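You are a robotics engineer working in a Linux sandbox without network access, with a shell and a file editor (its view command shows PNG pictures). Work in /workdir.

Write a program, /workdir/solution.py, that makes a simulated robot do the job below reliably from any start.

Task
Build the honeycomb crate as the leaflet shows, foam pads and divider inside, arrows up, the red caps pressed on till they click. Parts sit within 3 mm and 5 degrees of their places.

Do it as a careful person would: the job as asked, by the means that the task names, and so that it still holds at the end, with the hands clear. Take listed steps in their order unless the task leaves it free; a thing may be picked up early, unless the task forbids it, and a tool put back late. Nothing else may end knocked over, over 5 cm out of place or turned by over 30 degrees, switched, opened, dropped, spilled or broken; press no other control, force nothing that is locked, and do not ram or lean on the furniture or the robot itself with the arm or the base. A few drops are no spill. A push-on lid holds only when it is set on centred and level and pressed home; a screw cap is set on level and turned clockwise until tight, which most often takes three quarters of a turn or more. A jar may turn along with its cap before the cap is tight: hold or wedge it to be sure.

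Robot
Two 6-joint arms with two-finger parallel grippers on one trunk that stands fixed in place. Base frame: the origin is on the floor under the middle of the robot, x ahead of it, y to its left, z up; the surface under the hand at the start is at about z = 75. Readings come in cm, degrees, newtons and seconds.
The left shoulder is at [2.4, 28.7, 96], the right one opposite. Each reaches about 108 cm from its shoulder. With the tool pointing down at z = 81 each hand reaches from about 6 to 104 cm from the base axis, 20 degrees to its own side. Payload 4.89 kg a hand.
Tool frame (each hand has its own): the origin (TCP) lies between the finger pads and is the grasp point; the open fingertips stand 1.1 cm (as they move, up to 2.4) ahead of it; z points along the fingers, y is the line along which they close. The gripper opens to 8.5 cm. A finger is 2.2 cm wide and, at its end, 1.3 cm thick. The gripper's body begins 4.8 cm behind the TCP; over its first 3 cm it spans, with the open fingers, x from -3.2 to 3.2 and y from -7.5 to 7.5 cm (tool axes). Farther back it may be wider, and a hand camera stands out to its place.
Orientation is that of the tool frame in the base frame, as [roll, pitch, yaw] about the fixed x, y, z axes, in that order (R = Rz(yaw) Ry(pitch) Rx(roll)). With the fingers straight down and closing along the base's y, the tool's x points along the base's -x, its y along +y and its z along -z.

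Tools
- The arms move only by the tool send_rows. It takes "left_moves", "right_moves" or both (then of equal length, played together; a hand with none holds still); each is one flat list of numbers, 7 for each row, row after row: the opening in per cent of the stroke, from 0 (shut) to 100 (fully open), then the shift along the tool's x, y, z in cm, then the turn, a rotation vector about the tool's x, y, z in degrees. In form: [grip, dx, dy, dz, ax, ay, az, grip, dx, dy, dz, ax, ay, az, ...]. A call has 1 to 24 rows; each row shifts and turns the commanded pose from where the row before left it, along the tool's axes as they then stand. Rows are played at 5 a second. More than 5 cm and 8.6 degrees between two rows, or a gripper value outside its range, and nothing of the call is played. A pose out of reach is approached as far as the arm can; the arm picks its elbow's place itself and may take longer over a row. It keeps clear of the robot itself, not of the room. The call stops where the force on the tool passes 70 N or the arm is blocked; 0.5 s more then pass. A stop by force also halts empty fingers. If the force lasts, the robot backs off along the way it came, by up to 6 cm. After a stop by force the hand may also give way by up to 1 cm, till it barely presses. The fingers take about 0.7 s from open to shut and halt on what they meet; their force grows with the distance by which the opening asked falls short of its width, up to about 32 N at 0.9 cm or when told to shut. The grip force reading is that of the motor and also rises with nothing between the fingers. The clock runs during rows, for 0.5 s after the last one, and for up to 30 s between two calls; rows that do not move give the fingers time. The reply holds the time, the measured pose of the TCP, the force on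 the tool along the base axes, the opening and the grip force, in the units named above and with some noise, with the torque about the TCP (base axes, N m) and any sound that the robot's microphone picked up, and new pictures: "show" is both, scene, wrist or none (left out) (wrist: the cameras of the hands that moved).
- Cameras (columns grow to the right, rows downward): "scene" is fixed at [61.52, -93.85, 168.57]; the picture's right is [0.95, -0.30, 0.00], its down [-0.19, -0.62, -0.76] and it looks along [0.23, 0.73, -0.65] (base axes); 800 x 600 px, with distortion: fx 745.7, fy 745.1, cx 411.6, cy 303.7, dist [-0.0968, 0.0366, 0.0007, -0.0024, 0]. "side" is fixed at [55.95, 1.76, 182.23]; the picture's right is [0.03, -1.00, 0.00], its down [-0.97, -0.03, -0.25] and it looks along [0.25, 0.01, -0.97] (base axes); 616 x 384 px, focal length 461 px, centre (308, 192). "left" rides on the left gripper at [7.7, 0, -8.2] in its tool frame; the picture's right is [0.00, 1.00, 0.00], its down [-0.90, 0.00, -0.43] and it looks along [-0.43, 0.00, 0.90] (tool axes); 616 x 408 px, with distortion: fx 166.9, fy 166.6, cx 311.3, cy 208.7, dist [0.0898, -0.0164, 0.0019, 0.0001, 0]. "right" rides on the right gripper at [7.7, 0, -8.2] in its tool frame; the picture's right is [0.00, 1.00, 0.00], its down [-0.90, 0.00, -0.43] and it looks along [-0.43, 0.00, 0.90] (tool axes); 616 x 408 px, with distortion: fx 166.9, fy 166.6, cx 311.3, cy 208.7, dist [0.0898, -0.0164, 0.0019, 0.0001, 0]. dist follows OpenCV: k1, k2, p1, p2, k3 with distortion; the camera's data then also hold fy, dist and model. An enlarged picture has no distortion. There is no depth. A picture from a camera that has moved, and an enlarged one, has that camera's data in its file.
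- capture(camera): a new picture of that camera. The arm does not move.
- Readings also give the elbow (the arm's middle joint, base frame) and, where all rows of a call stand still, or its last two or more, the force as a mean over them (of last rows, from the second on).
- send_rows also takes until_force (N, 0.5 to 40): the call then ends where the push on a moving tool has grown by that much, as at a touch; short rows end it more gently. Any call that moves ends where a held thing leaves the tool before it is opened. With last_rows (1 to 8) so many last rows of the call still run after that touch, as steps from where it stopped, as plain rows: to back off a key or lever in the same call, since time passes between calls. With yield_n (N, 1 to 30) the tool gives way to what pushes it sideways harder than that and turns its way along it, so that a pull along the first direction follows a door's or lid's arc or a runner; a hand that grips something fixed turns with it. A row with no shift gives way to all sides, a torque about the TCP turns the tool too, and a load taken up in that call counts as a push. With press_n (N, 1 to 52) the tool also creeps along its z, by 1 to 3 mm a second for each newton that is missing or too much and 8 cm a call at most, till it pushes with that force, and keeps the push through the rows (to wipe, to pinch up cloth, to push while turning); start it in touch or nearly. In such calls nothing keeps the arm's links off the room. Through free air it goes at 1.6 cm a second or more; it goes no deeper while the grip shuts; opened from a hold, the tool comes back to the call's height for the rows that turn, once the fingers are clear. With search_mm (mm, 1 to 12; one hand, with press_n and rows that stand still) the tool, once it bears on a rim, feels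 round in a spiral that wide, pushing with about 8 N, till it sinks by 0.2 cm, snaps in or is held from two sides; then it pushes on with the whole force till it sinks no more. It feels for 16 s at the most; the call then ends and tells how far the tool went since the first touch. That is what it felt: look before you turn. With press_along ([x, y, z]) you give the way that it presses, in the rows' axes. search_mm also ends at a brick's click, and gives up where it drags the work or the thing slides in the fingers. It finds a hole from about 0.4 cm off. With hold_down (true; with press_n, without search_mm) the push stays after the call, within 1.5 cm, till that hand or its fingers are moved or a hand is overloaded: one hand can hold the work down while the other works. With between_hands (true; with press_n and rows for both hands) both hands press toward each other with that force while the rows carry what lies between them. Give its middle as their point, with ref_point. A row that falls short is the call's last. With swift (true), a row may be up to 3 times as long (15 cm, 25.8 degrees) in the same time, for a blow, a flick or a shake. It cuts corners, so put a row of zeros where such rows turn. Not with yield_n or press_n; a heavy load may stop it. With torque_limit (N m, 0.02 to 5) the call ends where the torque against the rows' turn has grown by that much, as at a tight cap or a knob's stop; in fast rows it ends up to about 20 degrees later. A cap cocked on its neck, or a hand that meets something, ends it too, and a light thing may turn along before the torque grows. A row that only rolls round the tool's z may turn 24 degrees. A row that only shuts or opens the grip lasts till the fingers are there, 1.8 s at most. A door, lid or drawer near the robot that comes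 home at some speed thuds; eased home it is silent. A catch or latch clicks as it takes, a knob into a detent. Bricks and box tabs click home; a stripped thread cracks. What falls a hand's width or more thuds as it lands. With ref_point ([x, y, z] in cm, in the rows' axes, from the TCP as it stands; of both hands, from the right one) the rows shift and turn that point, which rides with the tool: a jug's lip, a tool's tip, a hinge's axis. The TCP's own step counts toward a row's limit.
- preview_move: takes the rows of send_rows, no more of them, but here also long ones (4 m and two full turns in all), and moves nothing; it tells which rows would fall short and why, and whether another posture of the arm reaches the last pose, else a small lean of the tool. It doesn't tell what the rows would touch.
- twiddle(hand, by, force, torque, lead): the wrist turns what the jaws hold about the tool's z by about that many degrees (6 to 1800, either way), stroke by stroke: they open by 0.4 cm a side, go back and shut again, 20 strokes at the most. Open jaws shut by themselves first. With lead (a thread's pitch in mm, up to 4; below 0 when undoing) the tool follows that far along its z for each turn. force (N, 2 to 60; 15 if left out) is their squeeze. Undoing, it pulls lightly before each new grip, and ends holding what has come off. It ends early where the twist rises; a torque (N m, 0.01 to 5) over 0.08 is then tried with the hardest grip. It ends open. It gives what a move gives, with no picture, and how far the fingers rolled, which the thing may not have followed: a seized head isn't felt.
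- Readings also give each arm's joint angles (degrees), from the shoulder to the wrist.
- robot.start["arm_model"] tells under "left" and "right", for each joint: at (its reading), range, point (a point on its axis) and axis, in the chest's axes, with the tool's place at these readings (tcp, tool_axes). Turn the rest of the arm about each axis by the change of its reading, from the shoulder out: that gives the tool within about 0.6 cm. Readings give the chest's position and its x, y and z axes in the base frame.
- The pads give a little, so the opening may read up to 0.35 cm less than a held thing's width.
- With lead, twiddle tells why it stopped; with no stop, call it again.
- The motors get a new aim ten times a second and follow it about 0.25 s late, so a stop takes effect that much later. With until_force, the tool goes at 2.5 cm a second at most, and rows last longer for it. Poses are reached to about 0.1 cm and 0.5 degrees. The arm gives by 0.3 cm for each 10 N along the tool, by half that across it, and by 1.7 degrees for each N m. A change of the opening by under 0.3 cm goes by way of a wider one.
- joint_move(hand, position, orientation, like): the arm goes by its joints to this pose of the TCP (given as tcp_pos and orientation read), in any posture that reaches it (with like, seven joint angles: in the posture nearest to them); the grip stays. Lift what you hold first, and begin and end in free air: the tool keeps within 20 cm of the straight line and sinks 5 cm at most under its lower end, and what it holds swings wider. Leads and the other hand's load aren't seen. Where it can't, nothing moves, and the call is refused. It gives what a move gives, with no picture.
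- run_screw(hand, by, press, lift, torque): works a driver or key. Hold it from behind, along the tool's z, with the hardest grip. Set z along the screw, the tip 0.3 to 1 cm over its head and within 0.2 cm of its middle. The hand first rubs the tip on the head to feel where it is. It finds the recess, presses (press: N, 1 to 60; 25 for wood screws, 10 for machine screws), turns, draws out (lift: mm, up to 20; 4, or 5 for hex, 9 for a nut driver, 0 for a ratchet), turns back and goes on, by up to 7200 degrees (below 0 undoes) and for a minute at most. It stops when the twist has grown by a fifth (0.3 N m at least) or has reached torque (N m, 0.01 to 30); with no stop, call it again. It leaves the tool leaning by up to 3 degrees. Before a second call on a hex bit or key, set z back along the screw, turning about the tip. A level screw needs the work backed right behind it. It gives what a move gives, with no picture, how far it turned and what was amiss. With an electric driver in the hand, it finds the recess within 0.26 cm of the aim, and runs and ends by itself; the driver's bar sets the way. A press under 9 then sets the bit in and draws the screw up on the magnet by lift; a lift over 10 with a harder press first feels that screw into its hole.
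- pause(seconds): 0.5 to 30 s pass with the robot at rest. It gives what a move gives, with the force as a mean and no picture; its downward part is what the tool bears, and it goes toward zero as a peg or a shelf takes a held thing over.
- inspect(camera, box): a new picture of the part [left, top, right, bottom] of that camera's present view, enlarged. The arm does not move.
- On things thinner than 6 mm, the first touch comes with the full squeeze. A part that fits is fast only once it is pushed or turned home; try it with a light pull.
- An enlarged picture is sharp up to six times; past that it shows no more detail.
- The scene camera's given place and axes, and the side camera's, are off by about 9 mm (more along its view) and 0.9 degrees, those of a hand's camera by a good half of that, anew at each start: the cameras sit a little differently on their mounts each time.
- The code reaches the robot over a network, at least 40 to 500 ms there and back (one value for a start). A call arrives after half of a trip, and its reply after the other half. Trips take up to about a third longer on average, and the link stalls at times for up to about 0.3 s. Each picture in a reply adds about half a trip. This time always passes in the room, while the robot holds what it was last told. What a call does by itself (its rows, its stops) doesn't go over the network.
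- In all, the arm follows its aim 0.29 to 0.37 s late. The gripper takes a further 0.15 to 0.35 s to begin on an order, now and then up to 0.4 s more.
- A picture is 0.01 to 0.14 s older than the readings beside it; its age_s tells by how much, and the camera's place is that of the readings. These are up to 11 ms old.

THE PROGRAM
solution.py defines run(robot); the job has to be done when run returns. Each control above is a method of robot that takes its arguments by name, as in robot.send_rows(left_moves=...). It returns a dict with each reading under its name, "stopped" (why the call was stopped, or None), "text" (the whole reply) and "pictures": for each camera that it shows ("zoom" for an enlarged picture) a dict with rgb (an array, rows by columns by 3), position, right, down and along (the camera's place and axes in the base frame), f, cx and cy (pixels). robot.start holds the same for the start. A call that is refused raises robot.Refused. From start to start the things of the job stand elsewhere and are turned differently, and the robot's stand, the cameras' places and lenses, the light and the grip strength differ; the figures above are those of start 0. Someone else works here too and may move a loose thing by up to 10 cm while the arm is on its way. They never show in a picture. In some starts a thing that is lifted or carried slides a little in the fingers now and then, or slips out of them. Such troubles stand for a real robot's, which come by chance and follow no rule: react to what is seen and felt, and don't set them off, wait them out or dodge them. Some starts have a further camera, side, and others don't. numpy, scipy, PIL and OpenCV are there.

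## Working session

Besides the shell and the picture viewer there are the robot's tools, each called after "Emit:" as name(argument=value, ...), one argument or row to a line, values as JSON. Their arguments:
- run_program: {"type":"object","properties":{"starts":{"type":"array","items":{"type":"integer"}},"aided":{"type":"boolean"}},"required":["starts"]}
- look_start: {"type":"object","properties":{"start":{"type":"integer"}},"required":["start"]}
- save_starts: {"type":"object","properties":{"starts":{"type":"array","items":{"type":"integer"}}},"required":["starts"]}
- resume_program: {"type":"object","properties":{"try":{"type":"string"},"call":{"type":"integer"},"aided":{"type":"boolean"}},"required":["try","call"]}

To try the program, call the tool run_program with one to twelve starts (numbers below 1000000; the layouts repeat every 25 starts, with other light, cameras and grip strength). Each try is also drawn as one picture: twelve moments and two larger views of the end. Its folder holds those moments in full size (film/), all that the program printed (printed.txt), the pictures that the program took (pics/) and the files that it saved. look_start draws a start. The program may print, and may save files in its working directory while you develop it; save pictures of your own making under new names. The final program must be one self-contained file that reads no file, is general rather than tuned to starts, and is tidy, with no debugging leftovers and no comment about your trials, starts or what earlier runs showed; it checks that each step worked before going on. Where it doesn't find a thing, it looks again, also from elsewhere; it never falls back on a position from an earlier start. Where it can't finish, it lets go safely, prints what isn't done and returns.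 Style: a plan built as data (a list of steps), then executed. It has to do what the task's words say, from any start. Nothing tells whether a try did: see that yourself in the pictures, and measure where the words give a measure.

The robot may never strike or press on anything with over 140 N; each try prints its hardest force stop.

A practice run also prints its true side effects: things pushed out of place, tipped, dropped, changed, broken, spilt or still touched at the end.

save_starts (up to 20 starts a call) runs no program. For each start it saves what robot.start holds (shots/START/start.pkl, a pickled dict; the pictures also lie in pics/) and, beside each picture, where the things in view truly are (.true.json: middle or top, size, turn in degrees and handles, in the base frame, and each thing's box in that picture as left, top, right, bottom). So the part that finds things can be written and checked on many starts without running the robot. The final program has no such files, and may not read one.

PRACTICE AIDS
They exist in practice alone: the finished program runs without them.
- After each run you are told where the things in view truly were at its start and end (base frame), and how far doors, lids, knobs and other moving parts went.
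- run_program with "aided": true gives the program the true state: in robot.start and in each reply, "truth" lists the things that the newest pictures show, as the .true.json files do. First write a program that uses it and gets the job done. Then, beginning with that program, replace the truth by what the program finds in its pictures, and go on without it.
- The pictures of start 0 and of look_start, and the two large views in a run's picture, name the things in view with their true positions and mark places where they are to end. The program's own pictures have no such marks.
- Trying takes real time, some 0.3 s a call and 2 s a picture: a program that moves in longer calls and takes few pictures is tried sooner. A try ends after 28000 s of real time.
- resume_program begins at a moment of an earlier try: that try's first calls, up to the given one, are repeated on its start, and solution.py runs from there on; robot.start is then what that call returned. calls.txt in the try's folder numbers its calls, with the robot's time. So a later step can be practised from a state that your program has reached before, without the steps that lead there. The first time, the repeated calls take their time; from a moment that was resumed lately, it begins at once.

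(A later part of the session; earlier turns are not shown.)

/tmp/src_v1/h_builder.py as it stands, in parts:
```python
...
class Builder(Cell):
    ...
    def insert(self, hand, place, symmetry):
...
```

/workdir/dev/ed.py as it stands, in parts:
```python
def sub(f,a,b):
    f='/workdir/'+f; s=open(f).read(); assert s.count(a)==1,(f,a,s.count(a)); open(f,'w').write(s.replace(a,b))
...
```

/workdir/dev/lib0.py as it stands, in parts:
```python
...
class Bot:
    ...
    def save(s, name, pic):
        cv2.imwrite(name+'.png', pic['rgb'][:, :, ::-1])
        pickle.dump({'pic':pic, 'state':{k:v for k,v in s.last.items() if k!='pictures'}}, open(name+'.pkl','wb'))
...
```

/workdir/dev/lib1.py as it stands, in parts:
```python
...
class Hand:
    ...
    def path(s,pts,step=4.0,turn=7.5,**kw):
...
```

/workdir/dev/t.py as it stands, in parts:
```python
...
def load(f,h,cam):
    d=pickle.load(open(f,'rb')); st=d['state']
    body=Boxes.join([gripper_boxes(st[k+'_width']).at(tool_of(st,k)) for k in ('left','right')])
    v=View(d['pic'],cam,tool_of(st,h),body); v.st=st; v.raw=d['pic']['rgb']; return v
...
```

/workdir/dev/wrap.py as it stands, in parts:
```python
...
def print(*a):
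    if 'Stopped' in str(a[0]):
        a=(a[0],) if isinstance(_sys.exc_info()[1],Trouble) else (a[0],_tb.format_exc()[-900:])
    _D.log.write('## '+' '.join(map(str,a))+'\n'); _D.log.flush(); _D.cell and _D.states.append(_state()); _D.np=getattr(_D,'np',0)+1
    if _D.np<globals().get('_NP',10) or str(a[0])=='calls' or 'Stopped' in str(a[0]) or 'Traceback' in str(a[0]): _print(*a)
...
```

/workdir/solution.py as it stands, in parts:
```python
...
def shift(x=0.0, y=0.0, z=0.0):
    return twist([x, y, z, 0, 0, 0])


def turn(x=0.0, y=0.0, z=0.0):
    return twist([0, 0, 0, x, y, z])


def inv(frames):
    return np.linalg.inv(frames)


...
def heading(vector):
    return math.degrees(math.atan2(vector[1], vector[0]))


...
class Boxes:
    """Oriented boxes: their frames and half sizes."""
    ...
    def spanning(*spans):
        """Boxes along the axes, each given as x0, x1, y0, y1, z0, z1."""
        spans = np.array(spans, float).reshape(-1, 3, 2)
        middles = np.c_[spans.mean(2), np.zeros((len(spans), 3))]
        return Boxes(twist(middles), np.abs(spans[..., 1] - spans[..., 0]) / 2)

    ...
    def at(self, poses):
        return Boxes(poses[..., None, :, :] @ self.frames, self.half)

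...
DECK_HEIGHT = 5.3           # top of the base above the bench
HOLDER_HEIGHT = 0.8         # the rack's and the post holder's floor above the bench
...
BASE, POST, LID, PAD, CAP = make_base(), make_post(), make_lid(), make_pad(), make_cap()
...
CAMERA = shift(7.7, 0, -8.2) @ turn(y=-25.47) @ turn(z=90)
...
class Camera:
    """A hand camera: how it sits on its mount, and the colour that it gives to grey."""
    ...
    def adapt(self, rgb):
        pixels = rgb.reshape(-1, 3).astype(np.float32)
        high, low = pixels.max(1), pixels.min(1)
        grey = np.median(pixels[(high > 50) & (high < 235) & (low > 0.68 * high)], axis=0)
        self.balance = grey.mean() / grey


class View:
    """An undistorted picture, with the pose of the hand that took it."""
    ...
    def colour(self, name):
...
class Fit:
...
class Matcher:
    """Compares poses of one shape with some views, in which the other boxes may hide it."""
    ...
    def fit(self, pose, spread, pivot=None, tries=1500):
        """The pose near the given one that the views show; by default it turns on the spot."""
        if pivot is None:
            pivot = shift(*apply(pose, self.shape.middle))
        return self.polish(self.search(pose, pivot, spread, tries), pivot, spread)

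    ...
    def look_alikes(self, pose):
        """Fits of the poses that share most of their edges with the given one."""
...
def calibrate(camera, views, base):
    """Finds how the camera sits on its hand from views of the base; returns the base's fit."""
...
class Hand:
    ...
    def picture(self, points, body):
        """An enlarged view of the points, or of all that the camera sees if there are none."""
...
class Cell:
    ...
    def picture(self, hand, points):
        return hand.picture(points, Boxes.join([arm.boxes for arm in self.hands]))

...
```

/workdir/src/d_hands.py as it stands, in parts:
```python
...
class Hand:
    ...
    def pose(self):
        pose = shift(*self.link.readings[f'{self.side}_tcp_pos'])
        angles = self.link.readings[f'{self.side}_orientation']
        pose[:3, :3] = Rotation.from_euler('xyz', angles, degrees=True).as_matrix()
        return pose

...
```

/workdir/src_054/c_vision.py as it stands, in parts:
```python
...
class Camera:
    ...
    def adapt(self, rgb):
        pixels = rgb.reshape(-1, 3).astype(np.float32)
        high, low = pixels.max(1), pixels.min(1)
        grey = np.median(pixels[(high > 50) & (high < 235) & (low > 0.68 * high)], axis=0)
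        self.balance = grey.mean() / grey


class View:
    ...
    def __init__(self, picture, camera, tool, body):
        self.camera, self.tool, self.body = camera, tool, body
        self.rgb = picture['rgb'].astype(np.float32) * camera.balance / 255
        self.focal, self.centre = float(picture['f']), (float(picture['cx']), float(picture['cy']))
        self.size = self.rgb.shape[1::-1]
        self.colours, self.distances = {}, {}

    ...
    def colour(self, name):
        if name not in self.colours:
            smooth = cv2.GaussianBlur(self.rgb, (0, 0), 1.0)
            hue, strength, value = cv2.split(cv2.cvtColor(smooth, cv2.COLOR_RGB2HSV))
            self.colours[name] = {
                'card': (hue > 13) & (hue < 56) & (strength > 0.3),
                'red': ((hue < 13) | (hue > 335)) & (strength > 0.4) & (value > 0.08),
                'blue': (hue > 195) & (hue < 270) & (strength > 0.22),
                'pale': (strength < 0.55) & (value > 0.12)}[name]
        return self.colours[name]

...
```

```bash
cd /workdir; python3 - <<'E'
import glob,json,numpy as np,cv2
from PIL import Image
fs=sorted(glob.glob('runs/063_start350/pics/*_zoom.png'))
print(len(fs))
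sel=[]
for f in fs:
    j=json.load(open(f[:-3]+'json'))
    p=np.array(j['position']);a=np.array(j['along'])
    t=(80-p[2])/a[2]; q=p+t*a
    print(f[-12:-9],np.round(p),np.round(q[:2]),end=' | ')
    if q[1]<-12: sel.append(f)
print(len(sel))
W=Image.new('RGB',(1600,1200))
for i,f in enumerate(sel[:16]):
    im=Image.open(f); im.thumbnail((400,300)); W.paste(im,(i%4*400,i//4*300))
W.save('/tmp/s350.png')
print(json.load(open(fs[0][:-3]+'json')))
E
ls dev; grep -n "^POST\|proof" src/b_parts.py; grep -n "def picture" -A25 src/d_hands.py
```

```text
78
005 [ 59.   8. 113.] [84.  8.] | 008 [ 63.   3. 101.] [89.  3.] | 010 [ 80.  18. 101.] [ 88. -10.] | 013 [ 66.   6. 105.] [65. -6.] | 015 [ 76.  15. 103.] [88. 15.] | 018 [ 74.   0. 105.] [77. 12.] | 020 [ 77. -10. 104.] [88. 10.] | 023 [ 43.  35. 101.] [70.  8.] | 027 [ 63.   4. 101.] [88.  4.] | 029 [ 81. -11. 100.] [87. 15.] | 032 [ 66.   1. 104.] [65. 12.] | 034 [ 76.  -8. 102.] [88. -8.] | 037 [ 75.   6. 104.] [78. -5.] | 040 [ 43. -28. 101.] [69. -2.] | 045 [ 84.  38. 105.] [87. 26.] | 049 [ 90.  26. 104.] [81. 42.] | 052 [ 74.  24. 101.] [93. 40.] | 054 [ 76.  34. 104.] [94. 34.] | 057 [ 85.  20. 101.] [97. -2.] | 059 [ 77.   7. 101.] [102.   7.] | 062 [77. -6. 98.] [102.  15.] | 064 [74. 14. 98.] [105.   3.] | 070 [ 74. -20. 106.] [ 72. -32.] | 074 [ 71. -39. 101.] [ 75. -14.] | 076 [ 58. -24. 102.] [ 83. -24.] | 079 [ 66. -11. 102.] [ 78. -33.] | 083 [ 89. -27. 105.] [ 87. -15.] | 087 [ 87. -14. 104.] [ 90. -32.] | 089 [ 73. -23. 102.] [ 98. -23.] | 091 [ 85. -43.  98.] [ 90. -10.] | 095 [ 86.  24. 101.] [105.  40.] | 097 [ 82.  34. 101.] [107.  34.] | 100 [86. 14. 94.] [107.  50.] | 102 [76. 26. 94.] [115.  40.] | 106 [ 77.  29. 105.] [71. 19.] | 109 [ 64.  16. 102.] [83. 32.] | 112 [ 83.  13. 101.] [70. 34.] |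 114 [ 61.  31. 101.] [85. 23.] | 118 [ 79. -19. 106.] [85. -9.] | 120 [ 74.  -3. 101.] [ 86. -25.] | 122 [ 86.  -8. 104.] [ 77. -24.] | 125 [ 66. -16. 102.] [ 91. -16.] | 127 [ 82. -37. 106.] [ 76. -27.] | 129 [ 83. -49. 102.] [ 78. -24.] | 132 [ 66. -29. 101.] [ 90. -37.] | 134 [ 88. -21. 101.] [ 75. -43.] | 139 [ 82.  34. 105.] [94. 34.] | 141 [ 83.  19. 101.] [87. 44.] | 143 [ 90.  26. 104.] [81. 41.] | 145 [ 71.  29. 101.] [94. 37.] | 148 [ 78.  12. 101.] [101.   4.] | 150 [ 90.  22. 101.] [94. -3.] | 152 [77. -6. 98.] [102.  15.] | 154 [ 78.   2. 101.] [102.  10.] | 159 [ 75. -21. 105.] [ 69. -31.] | 163 [ 76. -39. 102.] [ 71. -14.] | 166 [ 76.  -9. 102.] [ 71. -34.] | 170 [ 75. -27. 105.] [ 69. -17.] | 172 [ 90. -26. 106.] [ 84. -16.] | 174 [ 74. -28. 101.] [ 98. -20.] | 176 [ 83. -15. 104.] [ 93. -31.] | 180 [ 86. -38. 102.] [ 90. -13.] | 183 [ 83.  29. 101.] [106.  37.] | 185 [ 90.  21. 102.] [102.  43.] | 187 [80. 19. 94.] [112.  46.] | 189 [ 86.  24. 101.] [105.  40.] | 192 [ 75.  22. 105.] [77. 34.] | 194 [ 61.  31. 102.] [84. 23.] | 196 [ 77.  35. 104.] [74. 17.] | 199 [ 83.  13. 101.] [70. 35.] | 204 [ 81. -13. 106.] [ 83. -25.] | 207 [ 86. -24. 104.] [77. -8.] | 209 [ 70. -26. 102.] [ 89. -10.] | 212 [ 67. -11. 101.] [ 91. -20.] | 214 [ 81. -38. 106.] [ 79. -26.] | 216 [ 88. -47. 102.] [ 75. -25.] | 219 [ 83. -19. 101.] [ 78. -44.] | 223 [ 85. -42. 104.] [ 76. -26.] | 28
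{'position': [58.73, 7.69, 112.72], 'right': [-0.0047, 1.0, 0.0009], 'down': [0.7941, 0.0031, 0.6078], 'along': [0.6078, 0.0035, -0.7941], 'f': 180.0, 'cx': 313.0, 'cy': 212.4, 'age_s': 0.031}
build.sh
cams0.pkl
capdrag.py
capnip.py
cases.pkl
cases.py
drop.py
ed.py
ends.py
fake.py
farcap.py
final_042.py
final_047.py
final_054.py
final_056.py
final_063.py
hov.py
keep0.py
kin.py
kin2.py
lg.sh
lib0.py
lib1.py
mc.py
meas1.py
mech1.py
mech2.py
mont.py
offs.py
postdrop.py
rec.py
res.py
sm.sh
t.py
tk.py
tr.py
vis0.py
wallstress.py
wrap.py
x1.py
x2.py
x3.py
59:        self.proof = 0.78, 0.5  # the shares of edges and colour by which it is surely known
161:    shape.proof = 0.82, 0.5
197:    shape.sharp[:], shape.proof = False, (0.62, 0.85)
186:    def picture(self, points, body):
187-        """An enlarged view of the points, or of all that the camera sees if there are none."""
188-        size = np.array(self.lens['rgb'].shape[1::-1])
189-        low, high = np.zeros(2), size
190-        local = apply(inv(self.pose @ CAMERA @ twist(self.camera.error)), points)
191-        local = local[local[:, 2] > 1]
192-        if len(local):
193-            slopes = (local[:, :2] / local[:, 2:]).clip(-2, 2)
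194-            squared = (slopes ** 2).sum(1, keepdims=True).clip(max=4)
195-            k1, k2 = self.lens['dist'][:2]
196-            pixels = slopes * (1 + k1 * squared + k2 * squared ** 2) * self.lens['f']
197-            pixels += self.lens['cx'], self.lens['cy']
198-            least = size / size[0] * NARROWEST * self.lens['f'] / local[:, 2].mean()
199-            span = np.minimum(np.maximum(np.ptp(pixels, axis=0) + 12, least), size)
200-            low = ((pixels.min(0) + pixels.max(0) - span) / 2).clip(0, size - span)
201-            high = low + span
202-        reply = self.link.robot.inspect(camera=self.side, box=[int(v) for v in (*low, *high)])
203-        return View(reply['pictures']['zoom'], self.camera, self.pose, body)
204-
205-
```

View /tmp/s350.png

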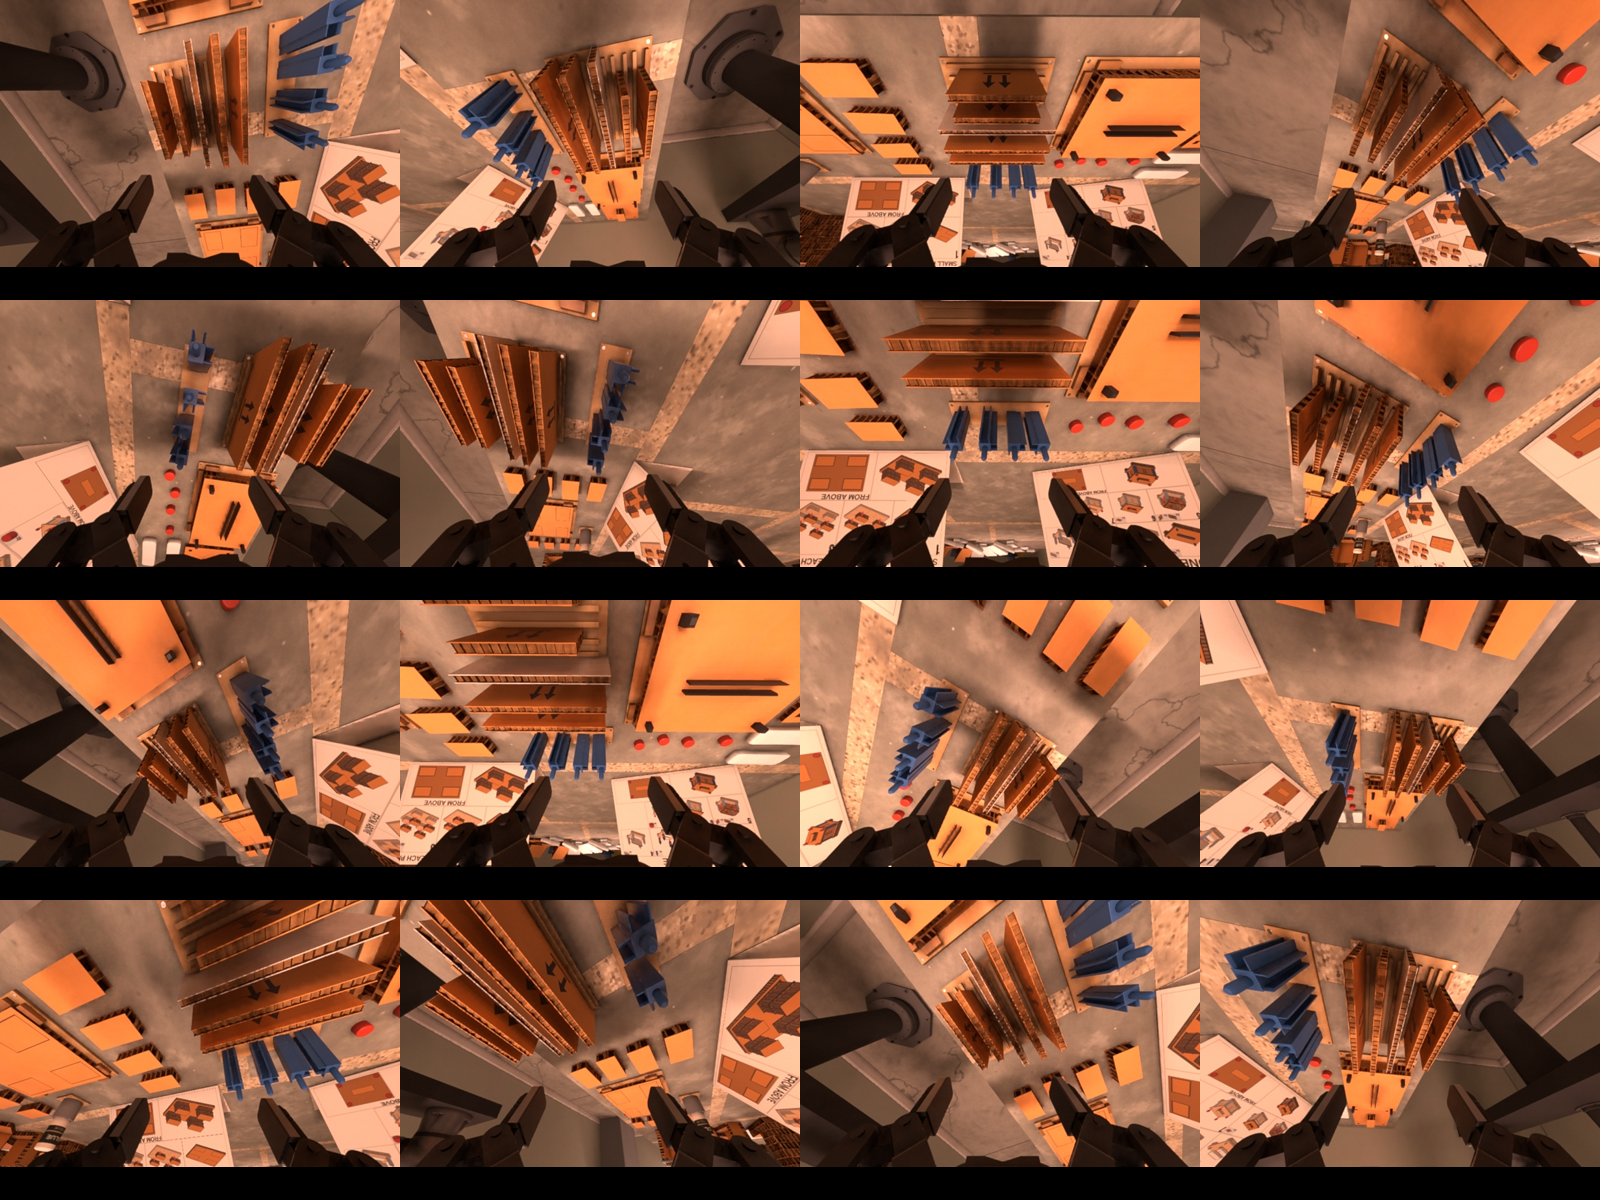

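```bash
cd /workdir; grep -n "class Hand" -A45 src/d_hands.py | head -90; grep -n "adapt" src/*.py; cat > /tmp/off.py <<'E'
import sys,json,pickle,numpy as np
sys.path.insert(0,'/workdir')
import os; os.environ['OMP_NUM_THREADS']='1'
from solution import *
from PIL import Image
D='/workdir/runs/063_start350/pics/'
def pic(n):
    j=json.load(open(D+n+'.json')); j['rgb']=np.array(Image.open(D+n+'.png').convert('RGB')); return j
cam=Camera(); cam.adapt(pic('000_right')['rgb']); print('balance',cam.balance)
body=Boxes.spanning((-3.2,3.2,-7.5,7.5,-20,-4.8),(-1.1,1.1,4.2,7.5,-5,1.2),(-1.1,1.1,-7.5,-4.2,-5,1.2))
def view(n):
    j=pic('%03d_zoom'%n); P=np.eye(4); P[:3,:3]=np.array([j['right'],j['down'],j['along']]).T; P[:3,3]=j['position']
    T=P@inv(CAMERA); return View(j,cam,T,body.at(T))
vs=[view(n) for n in (83,87,89,91)]
rows=[]
for v in vs:
    rows.append(np.r_[np.uint8(v.rgb.clip(0,1)*255),np.uint8(np.dstack([v.colour('blue')]*3)*255)])
Image.fromarray(np.concatenate(rows,1)).resize((1600,530)).save('/tmp/m.png')
base=shift(75.15,4.05,75+DECK_HEIGHT)@turn(z=90)
f=calibrate(cam,[view(n) for n in (27,29,32,34,37,40)],base); print(f.edges,f.pose[:3,3],cam.error)
bench=f.pose[2,3]-DECK_HEIGHT
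vs=[view(n) for n in (83,87,89,91)]
m=Matcher(POST,vs)
for x,y,a in ((90.5,-16,-90),(90.5,-20,0),(89.5,-25,90),(89.5,-31,180)):
    p=shift(x,y,bench+HOLDER_HEIGHT)@turn(z=a)
    g=m.fit(p,(1,1,0,0,0,10)); g=max([g,*m.look_alikes(g.pose)],key=Fit.merit); print(np.round(g.pose[:3,3],2),round(heading(g.pose[:3,0])),g.count,round(g.edges,2),round(g.colour,2),g.sure)
E
time python3 /tmp/off.py
```

```text
50:class Hand:
51-    """One arm: what it can reach, the room that it takes, and its moves."""
52-
53-    def __init__(self, link, side):
54-        self.link, self.side, self.sign = link, side, 1 if side == 'left' else -1
55-        self.camera, self.lens, self.load = Camera(), link.readings['pictures'][side], None
56-        self.camera.adapt(self.lens['rgb'])
57-        self.aim, self.grip = self.pose, min(self.opening, WIDE)
58-        model = link.readings['arm_model'][side]
59-        points, axes = np.array(model['point']), unit(np.array(model['axis']))
60-        self.shoulder = points[0] + link.readings['chest position']
61-        self.upper_arm = np.linalg.norm(np.cross(points[3] - points[1], axes[1]))
62-        self.forearm = np.linalg.norm(np.cross(points[4] - points[3], axes[1]))
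63-        self.offset = (points[5] - points[0]) @ axes[1]
64-        self.wrist = abs((points[6] - points[5]) @ axes[5])
65-        self.length = abs((model['tcp'] - points[5]) @ axes[6])
66-
67-    @property
68-    def pose(self):
69-        pose = shift(*self.link.readings[f'{self.side}_tcp_pos'])
70-        angles = self.link.readings[f'{self.side}_orientation']
71-        pose[:3, :3] = Rotation.from_euler('xyz', angles, degrees=True).as_matrix()
72-        return pose
73-
74-    @property
75-    def opening(self):
76-        return self.link.readings[f'{self.side}_width']
77-
78-    @property
79-    def force(self):
80-        return np.array(self.link.readings[f'{self.side}_ft_force'])
81-
82-    def knuckles(self, poses):
83-        """The frames where the first two wrist axes cross: x along the second, y the first."""
84-        wrist = poses[:, :3, 3] - self.length * poses[:, :3, 2]
85-        x, y, _ = (wrist - self.shoulder).T
86-        bearing = np.arctan2(y, x) - np.arcsin(self.offset / np.maximum(np.hypot(x, y), 20))
87-        across = np.c_[-np.sin(bearing), np.cos(bearing), 0 * x]
88-        out = unit(np.cross(poses[:, :3, 2], across))
89-        frames = np.tile(np.eye(4), (len(poses), 1, 1))
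90-        frames[:, :3] = np.stack([out, across, np.cross(out, across), wrist - self.wrist * out], 2)
91-        return frames
92-
93-    def rolls(self, poses):
94-        out = self.knuckles(poses)[:, :3, 0]
95-        return np.degrees(np.arctan2((poses[:, :3, 1] * out).sum(1),
src/c_vision.py:13:    def adapt(self, rgb):
src/d_hands.py:56:        self.camera.adapt(self.lens['rgb'])
balance [1.0490197 1.0808082 0.8916667]
0.9503685503685504 [75.18033859  3.95634231 80.31738222] [-0.11533332  0.24538141  0.17395187  0.15863434  0.05012053 -0.09215935]
[ 89.99 -15.49  75.82] -91 842 0.83 0.14 False
[ 89.98 -20.54  75.82] 0 734 0.83 0.1 False
[ 89.98 -25.55  75.82] 90 1031 0.87 0.09 False
[ 89.96 -30.53  75.82] -180 951 0.86 0.22 False
real	0m7.374s
user	0m10.679s
sys	0m0.564s
```

View /tmp/m.png

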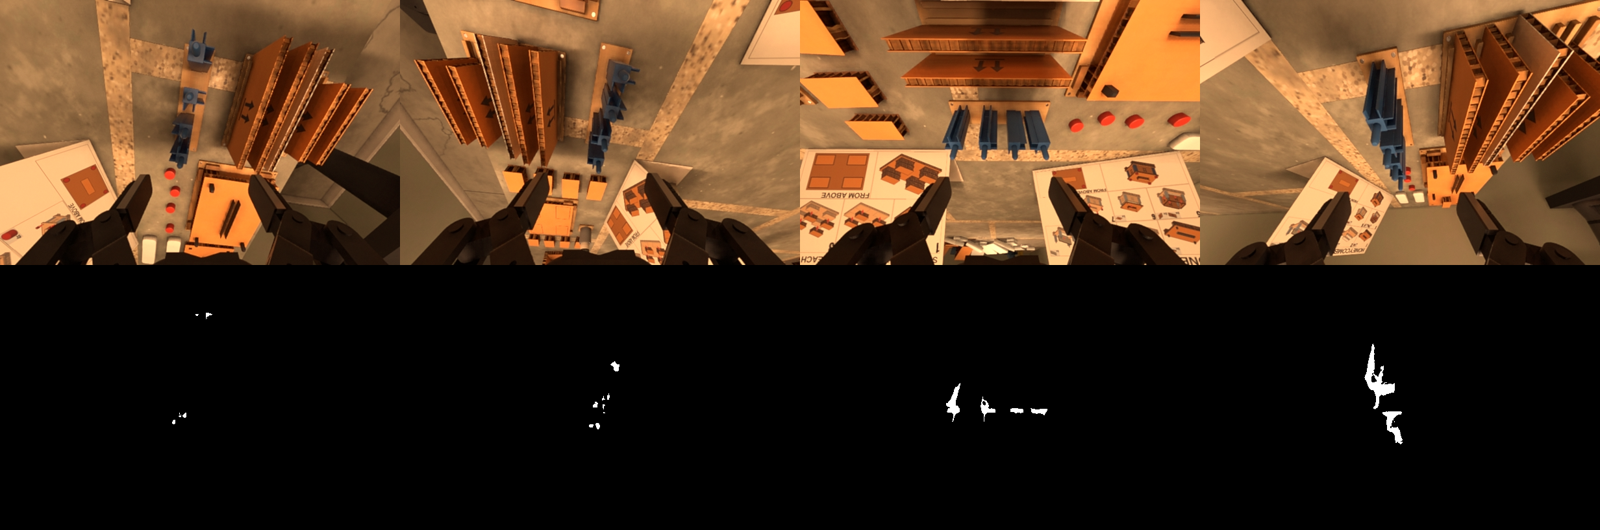

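```bash
cd /workdir; cat > /tmp/wb.py <<'E'
import glob,numpy as np
from PIL import Image
def old(p):
    h,l=p.max(1),p.min(1); s=(h>50)&(h<235)&(l>0.68*h); g=np.median(p[s],0); return g.mean()/g, s.sum()/((h>50)&(h<235)).sum()
def new(p):
    h=p.max(1); p=p[(h>50)&(h<235)]
    g=np.median(p/p.sum(1,keepdims=True),0)
    for _ in range(3):
        q=p/g; g=np.median(p[q.min(1)>0.68*q.max(1)],0)
    return g.mean()/g
seen={};rows=[]
for f in sorted(glob.glob('runs/0[456]*_start*/pics/000_[lr]*.png')):
    k=f.split('_start')[1]
    if k in seen: continue
    seen[k]=1
    p=np.array(Image.open(f).convert('RGB')).reshape(-1,3)[::3].astype(np.float32)
    o,s=old(p); n=new(p); rows.append((np.abs(np.log(o/n)).max(),s,f,o,n))
rows.sort(key=lambda r:-r[0])
print(len(rows), np.percentile([r[0] for r in rows],[50,75,90,95]))
for r in rows[:16]: print(round(r[0],3),round(r[1],2),r[2],np.round(r[3],2),np.round(r[4],2))
print('lowest shares',sorted(round(r[1],2) for r in rows)[:20])
W=Image.new('RGB',(1600,795))
for i,r in enumerate(rows[:6]):
    a=np.array(Image.open(r[2]).convert('RGB')).astype(np.float32)
    for j,b in enumerate((1,r[3],r[4])):
        W.paste(Image.fromarray(np.uint8((a*b).clip(0,255))).resize((266,265)),(i*266,j*265))
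W.save('/tmp/wb.png')
E
python3 /tmp/wb.py
```

```text
384 [0.         0.00524256 0.00644678 0.00768729]
0.442 0.01 runs/063_start350/pics/000_right.png [1.06 1.07 0.89] [0.75 1.06 1.38]
0.012 0.84 runs/040_start89/pics/000_right.png [0.95 0.99 1.07] [0.94 0.98 1.08]
0.012 0.77 runs/049_start510014/pics/000_right.png [0.94 0.98 1.09] [0.93 0.98 1.11]
0.011 0.78 runs/058_start337/pics/000_right.png [0.95 0.98 1.08] [0.94 0.98 1.09]
0.01 0.72 runs/057_start329/pics/000_right.png [0.96 0.97 1.07] [0.95 0.97 1.08]
0.01 0.8 runs/047_start160/pics/000_right.png [0.94 0.99 1.08] [0.93 0.99 1.1 ]
0.01 0.87 runs/055_start32/pics/000_left.png [0.96 0.95 1.1 ] [0.95 0.95 1.11]
0.01 0.8 runs/057_start334/pics/000_right.png [0.93 0.99 1.09] [0.92 1.   1.09]
0.009 0.75 runs/054_start301/pics/000_right.png [0.87 0.98 1.21] [0.86 0.99 1.22]
0.009 0.78 runs/048_start1166/pics/000_right.png [0.91 0.98 1.14] [0.9  0.98 1.15]
0.009 0.73 runs/058_start338/pics/000_right.png [0.94 0.97 1.11] [0.93 0.97 1.12]
0.009 0.86 runs/042_start110/pics/000_right.png [0.91 0.99 1.11] [0.91 0.99 1.12]
0.009 0.86 runs/045_start147/pics/000_right.png [0.91 0.99 1.13] [0.9  0.99 1.14]
0.009 0.87 runs/042_start106/pics/000_right.png [0.94 0.96 1.12] [0.93 0.96 1.13]
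0.009 0.83 runs/043_start122/pics/000_right.png [0.92 0.97 1.14] [0.91 0.97 1.15]
0.009 0.86 runs/056_start319/pics/000_right.png [0.93 0.97 1.11] [0.92 0.97 1.12]
lowest shares [np.float64(0.01), np.float64(0.71), np.float64(0.71), np.float64(0.71), np.float64(0.72), np.float64(0.72), np.float64(0.73), np.float64(0.73), np.float64(0.74), np.float64(0.74), np.float64(0.74), np.float64(0.74), np.float64(0.74), np.float64(0.74), np.float64(0.75), np.float64(0.75), np.float64(0.75), np.float64(0.75), np.float64(0.75), np.float64(0.75)]
```

View /tmp/wb.png

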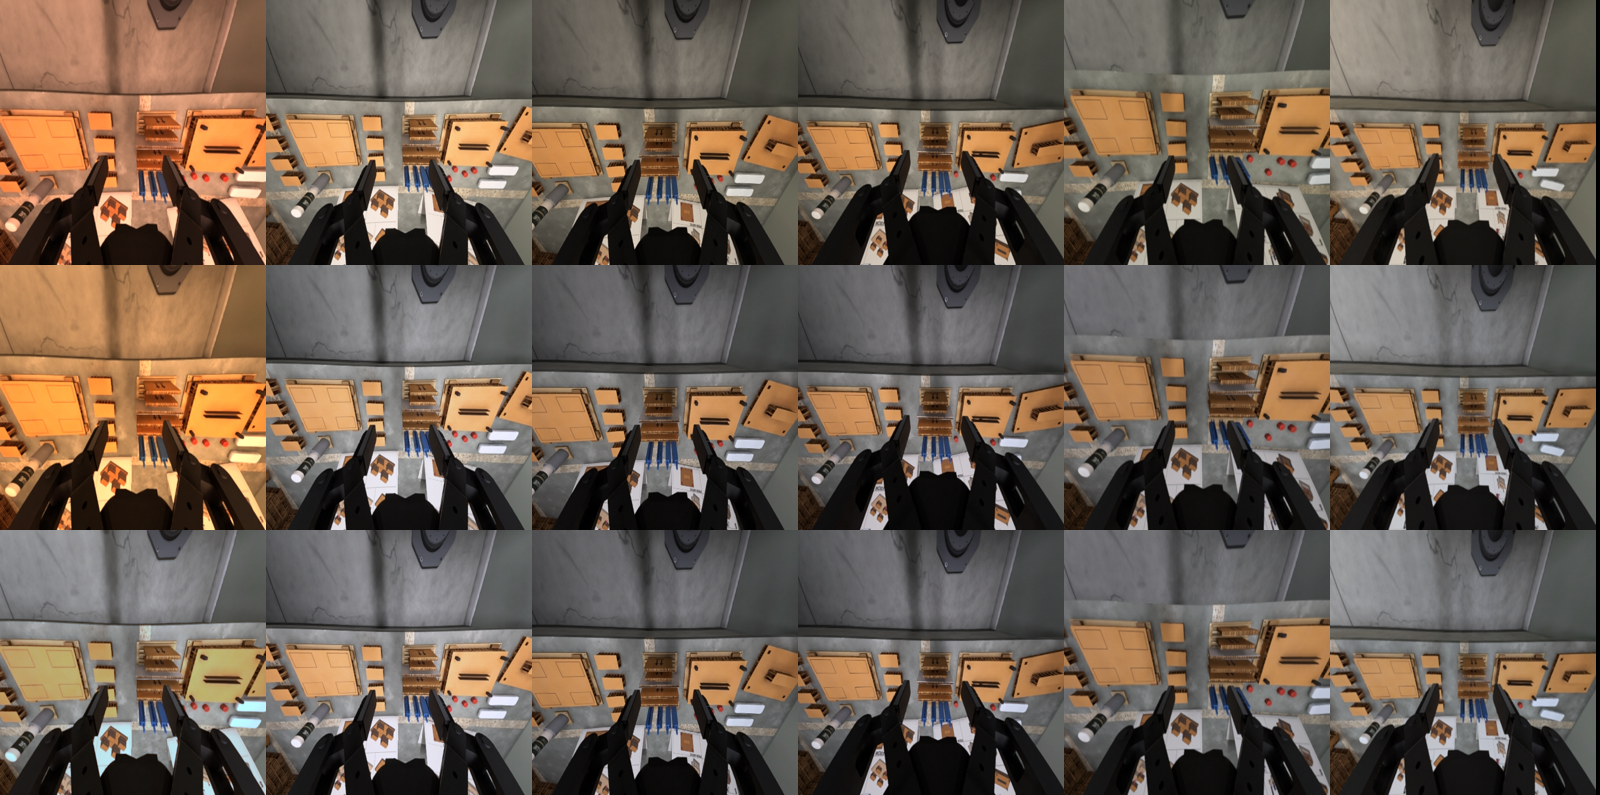

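```bash
cd /workdir; python3 - <<'E'
exec(open('dev/ed.py').read())
sub('src/c_vision.py', """        pixels = rgb.reshape(-1, 3).astype(np.float32)
        high, low = pixels.max(1), pixels.min(1)
        grey = np.median(pixels[(high > 50) & (high < 235) & (low > 0.68 * high)], axis=0)
""", """        \"\"\"Takes the commonest tint of a picture, that of floor and bench, for grey.\"\"\"
        pixels = rgb[(rgb.max(2) > 50) & (rgb.max(2) < 235)].astype(np.float32)
        grey = np.median(pixels / pixels.sum(1, keepdims=True), axis=0)
        for _ in range(3):
            tints = pixels / grey
            grey = np.median(pixels[tints.min(1) > 0.68 * tints.max(1)], axis=0)
""")
sub('src/c_vision.py', """        self.focal, self.centre = float(""", """        self.glare = picture['rgb'][..., 0] > 245   # where there may be more red than shows
        self.focal, self.centre = float(""")
sub('src/c_vision.py', "(hue > 13) & (hue < 56) & (strength > 0.3)", "(hue > 13) & (hue < np.where(self.glare, 85, 56)) & (strength > 0.3)")
sub('src/c_vision.py', "(hue < 270) & (strength > 0.22),", "(hue < 270) & (strength > 0.22) & ~self.glare,")
E
dev/build.sh final; awk 'length>100' solution.py | wc -l
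sed -i "s/np.dstack(\[v.colour('blue')\]\*3)/np.dstack([v.colour('red'),v.colour('card'),v.colour('blue')])/" /tmp/off.py; python3 /tmp/off.py; cp solution.py dev/final_064.py
```

```text
2647 solution.py
0
balance [0.7480621 1.0633609 1.3835126]
0.9533169533169533 [75.18240586  3.95687342 80.30913559] [-0.11507066  0.24488604  0.17553627  0.16011488  0.04439736 -0.09153013]
[ 89.98 -15.53  75.81] -91 842 0.84 0.74 True
[ 89.98 -20.54  75.81] 0 734 0.84 0.64 True
[ 89.98 -25.56  75.81] 90 1031 0.86 0.79 True
[ 89.96 -30.53  75.81] -180 966 0.87 0.76 True
```

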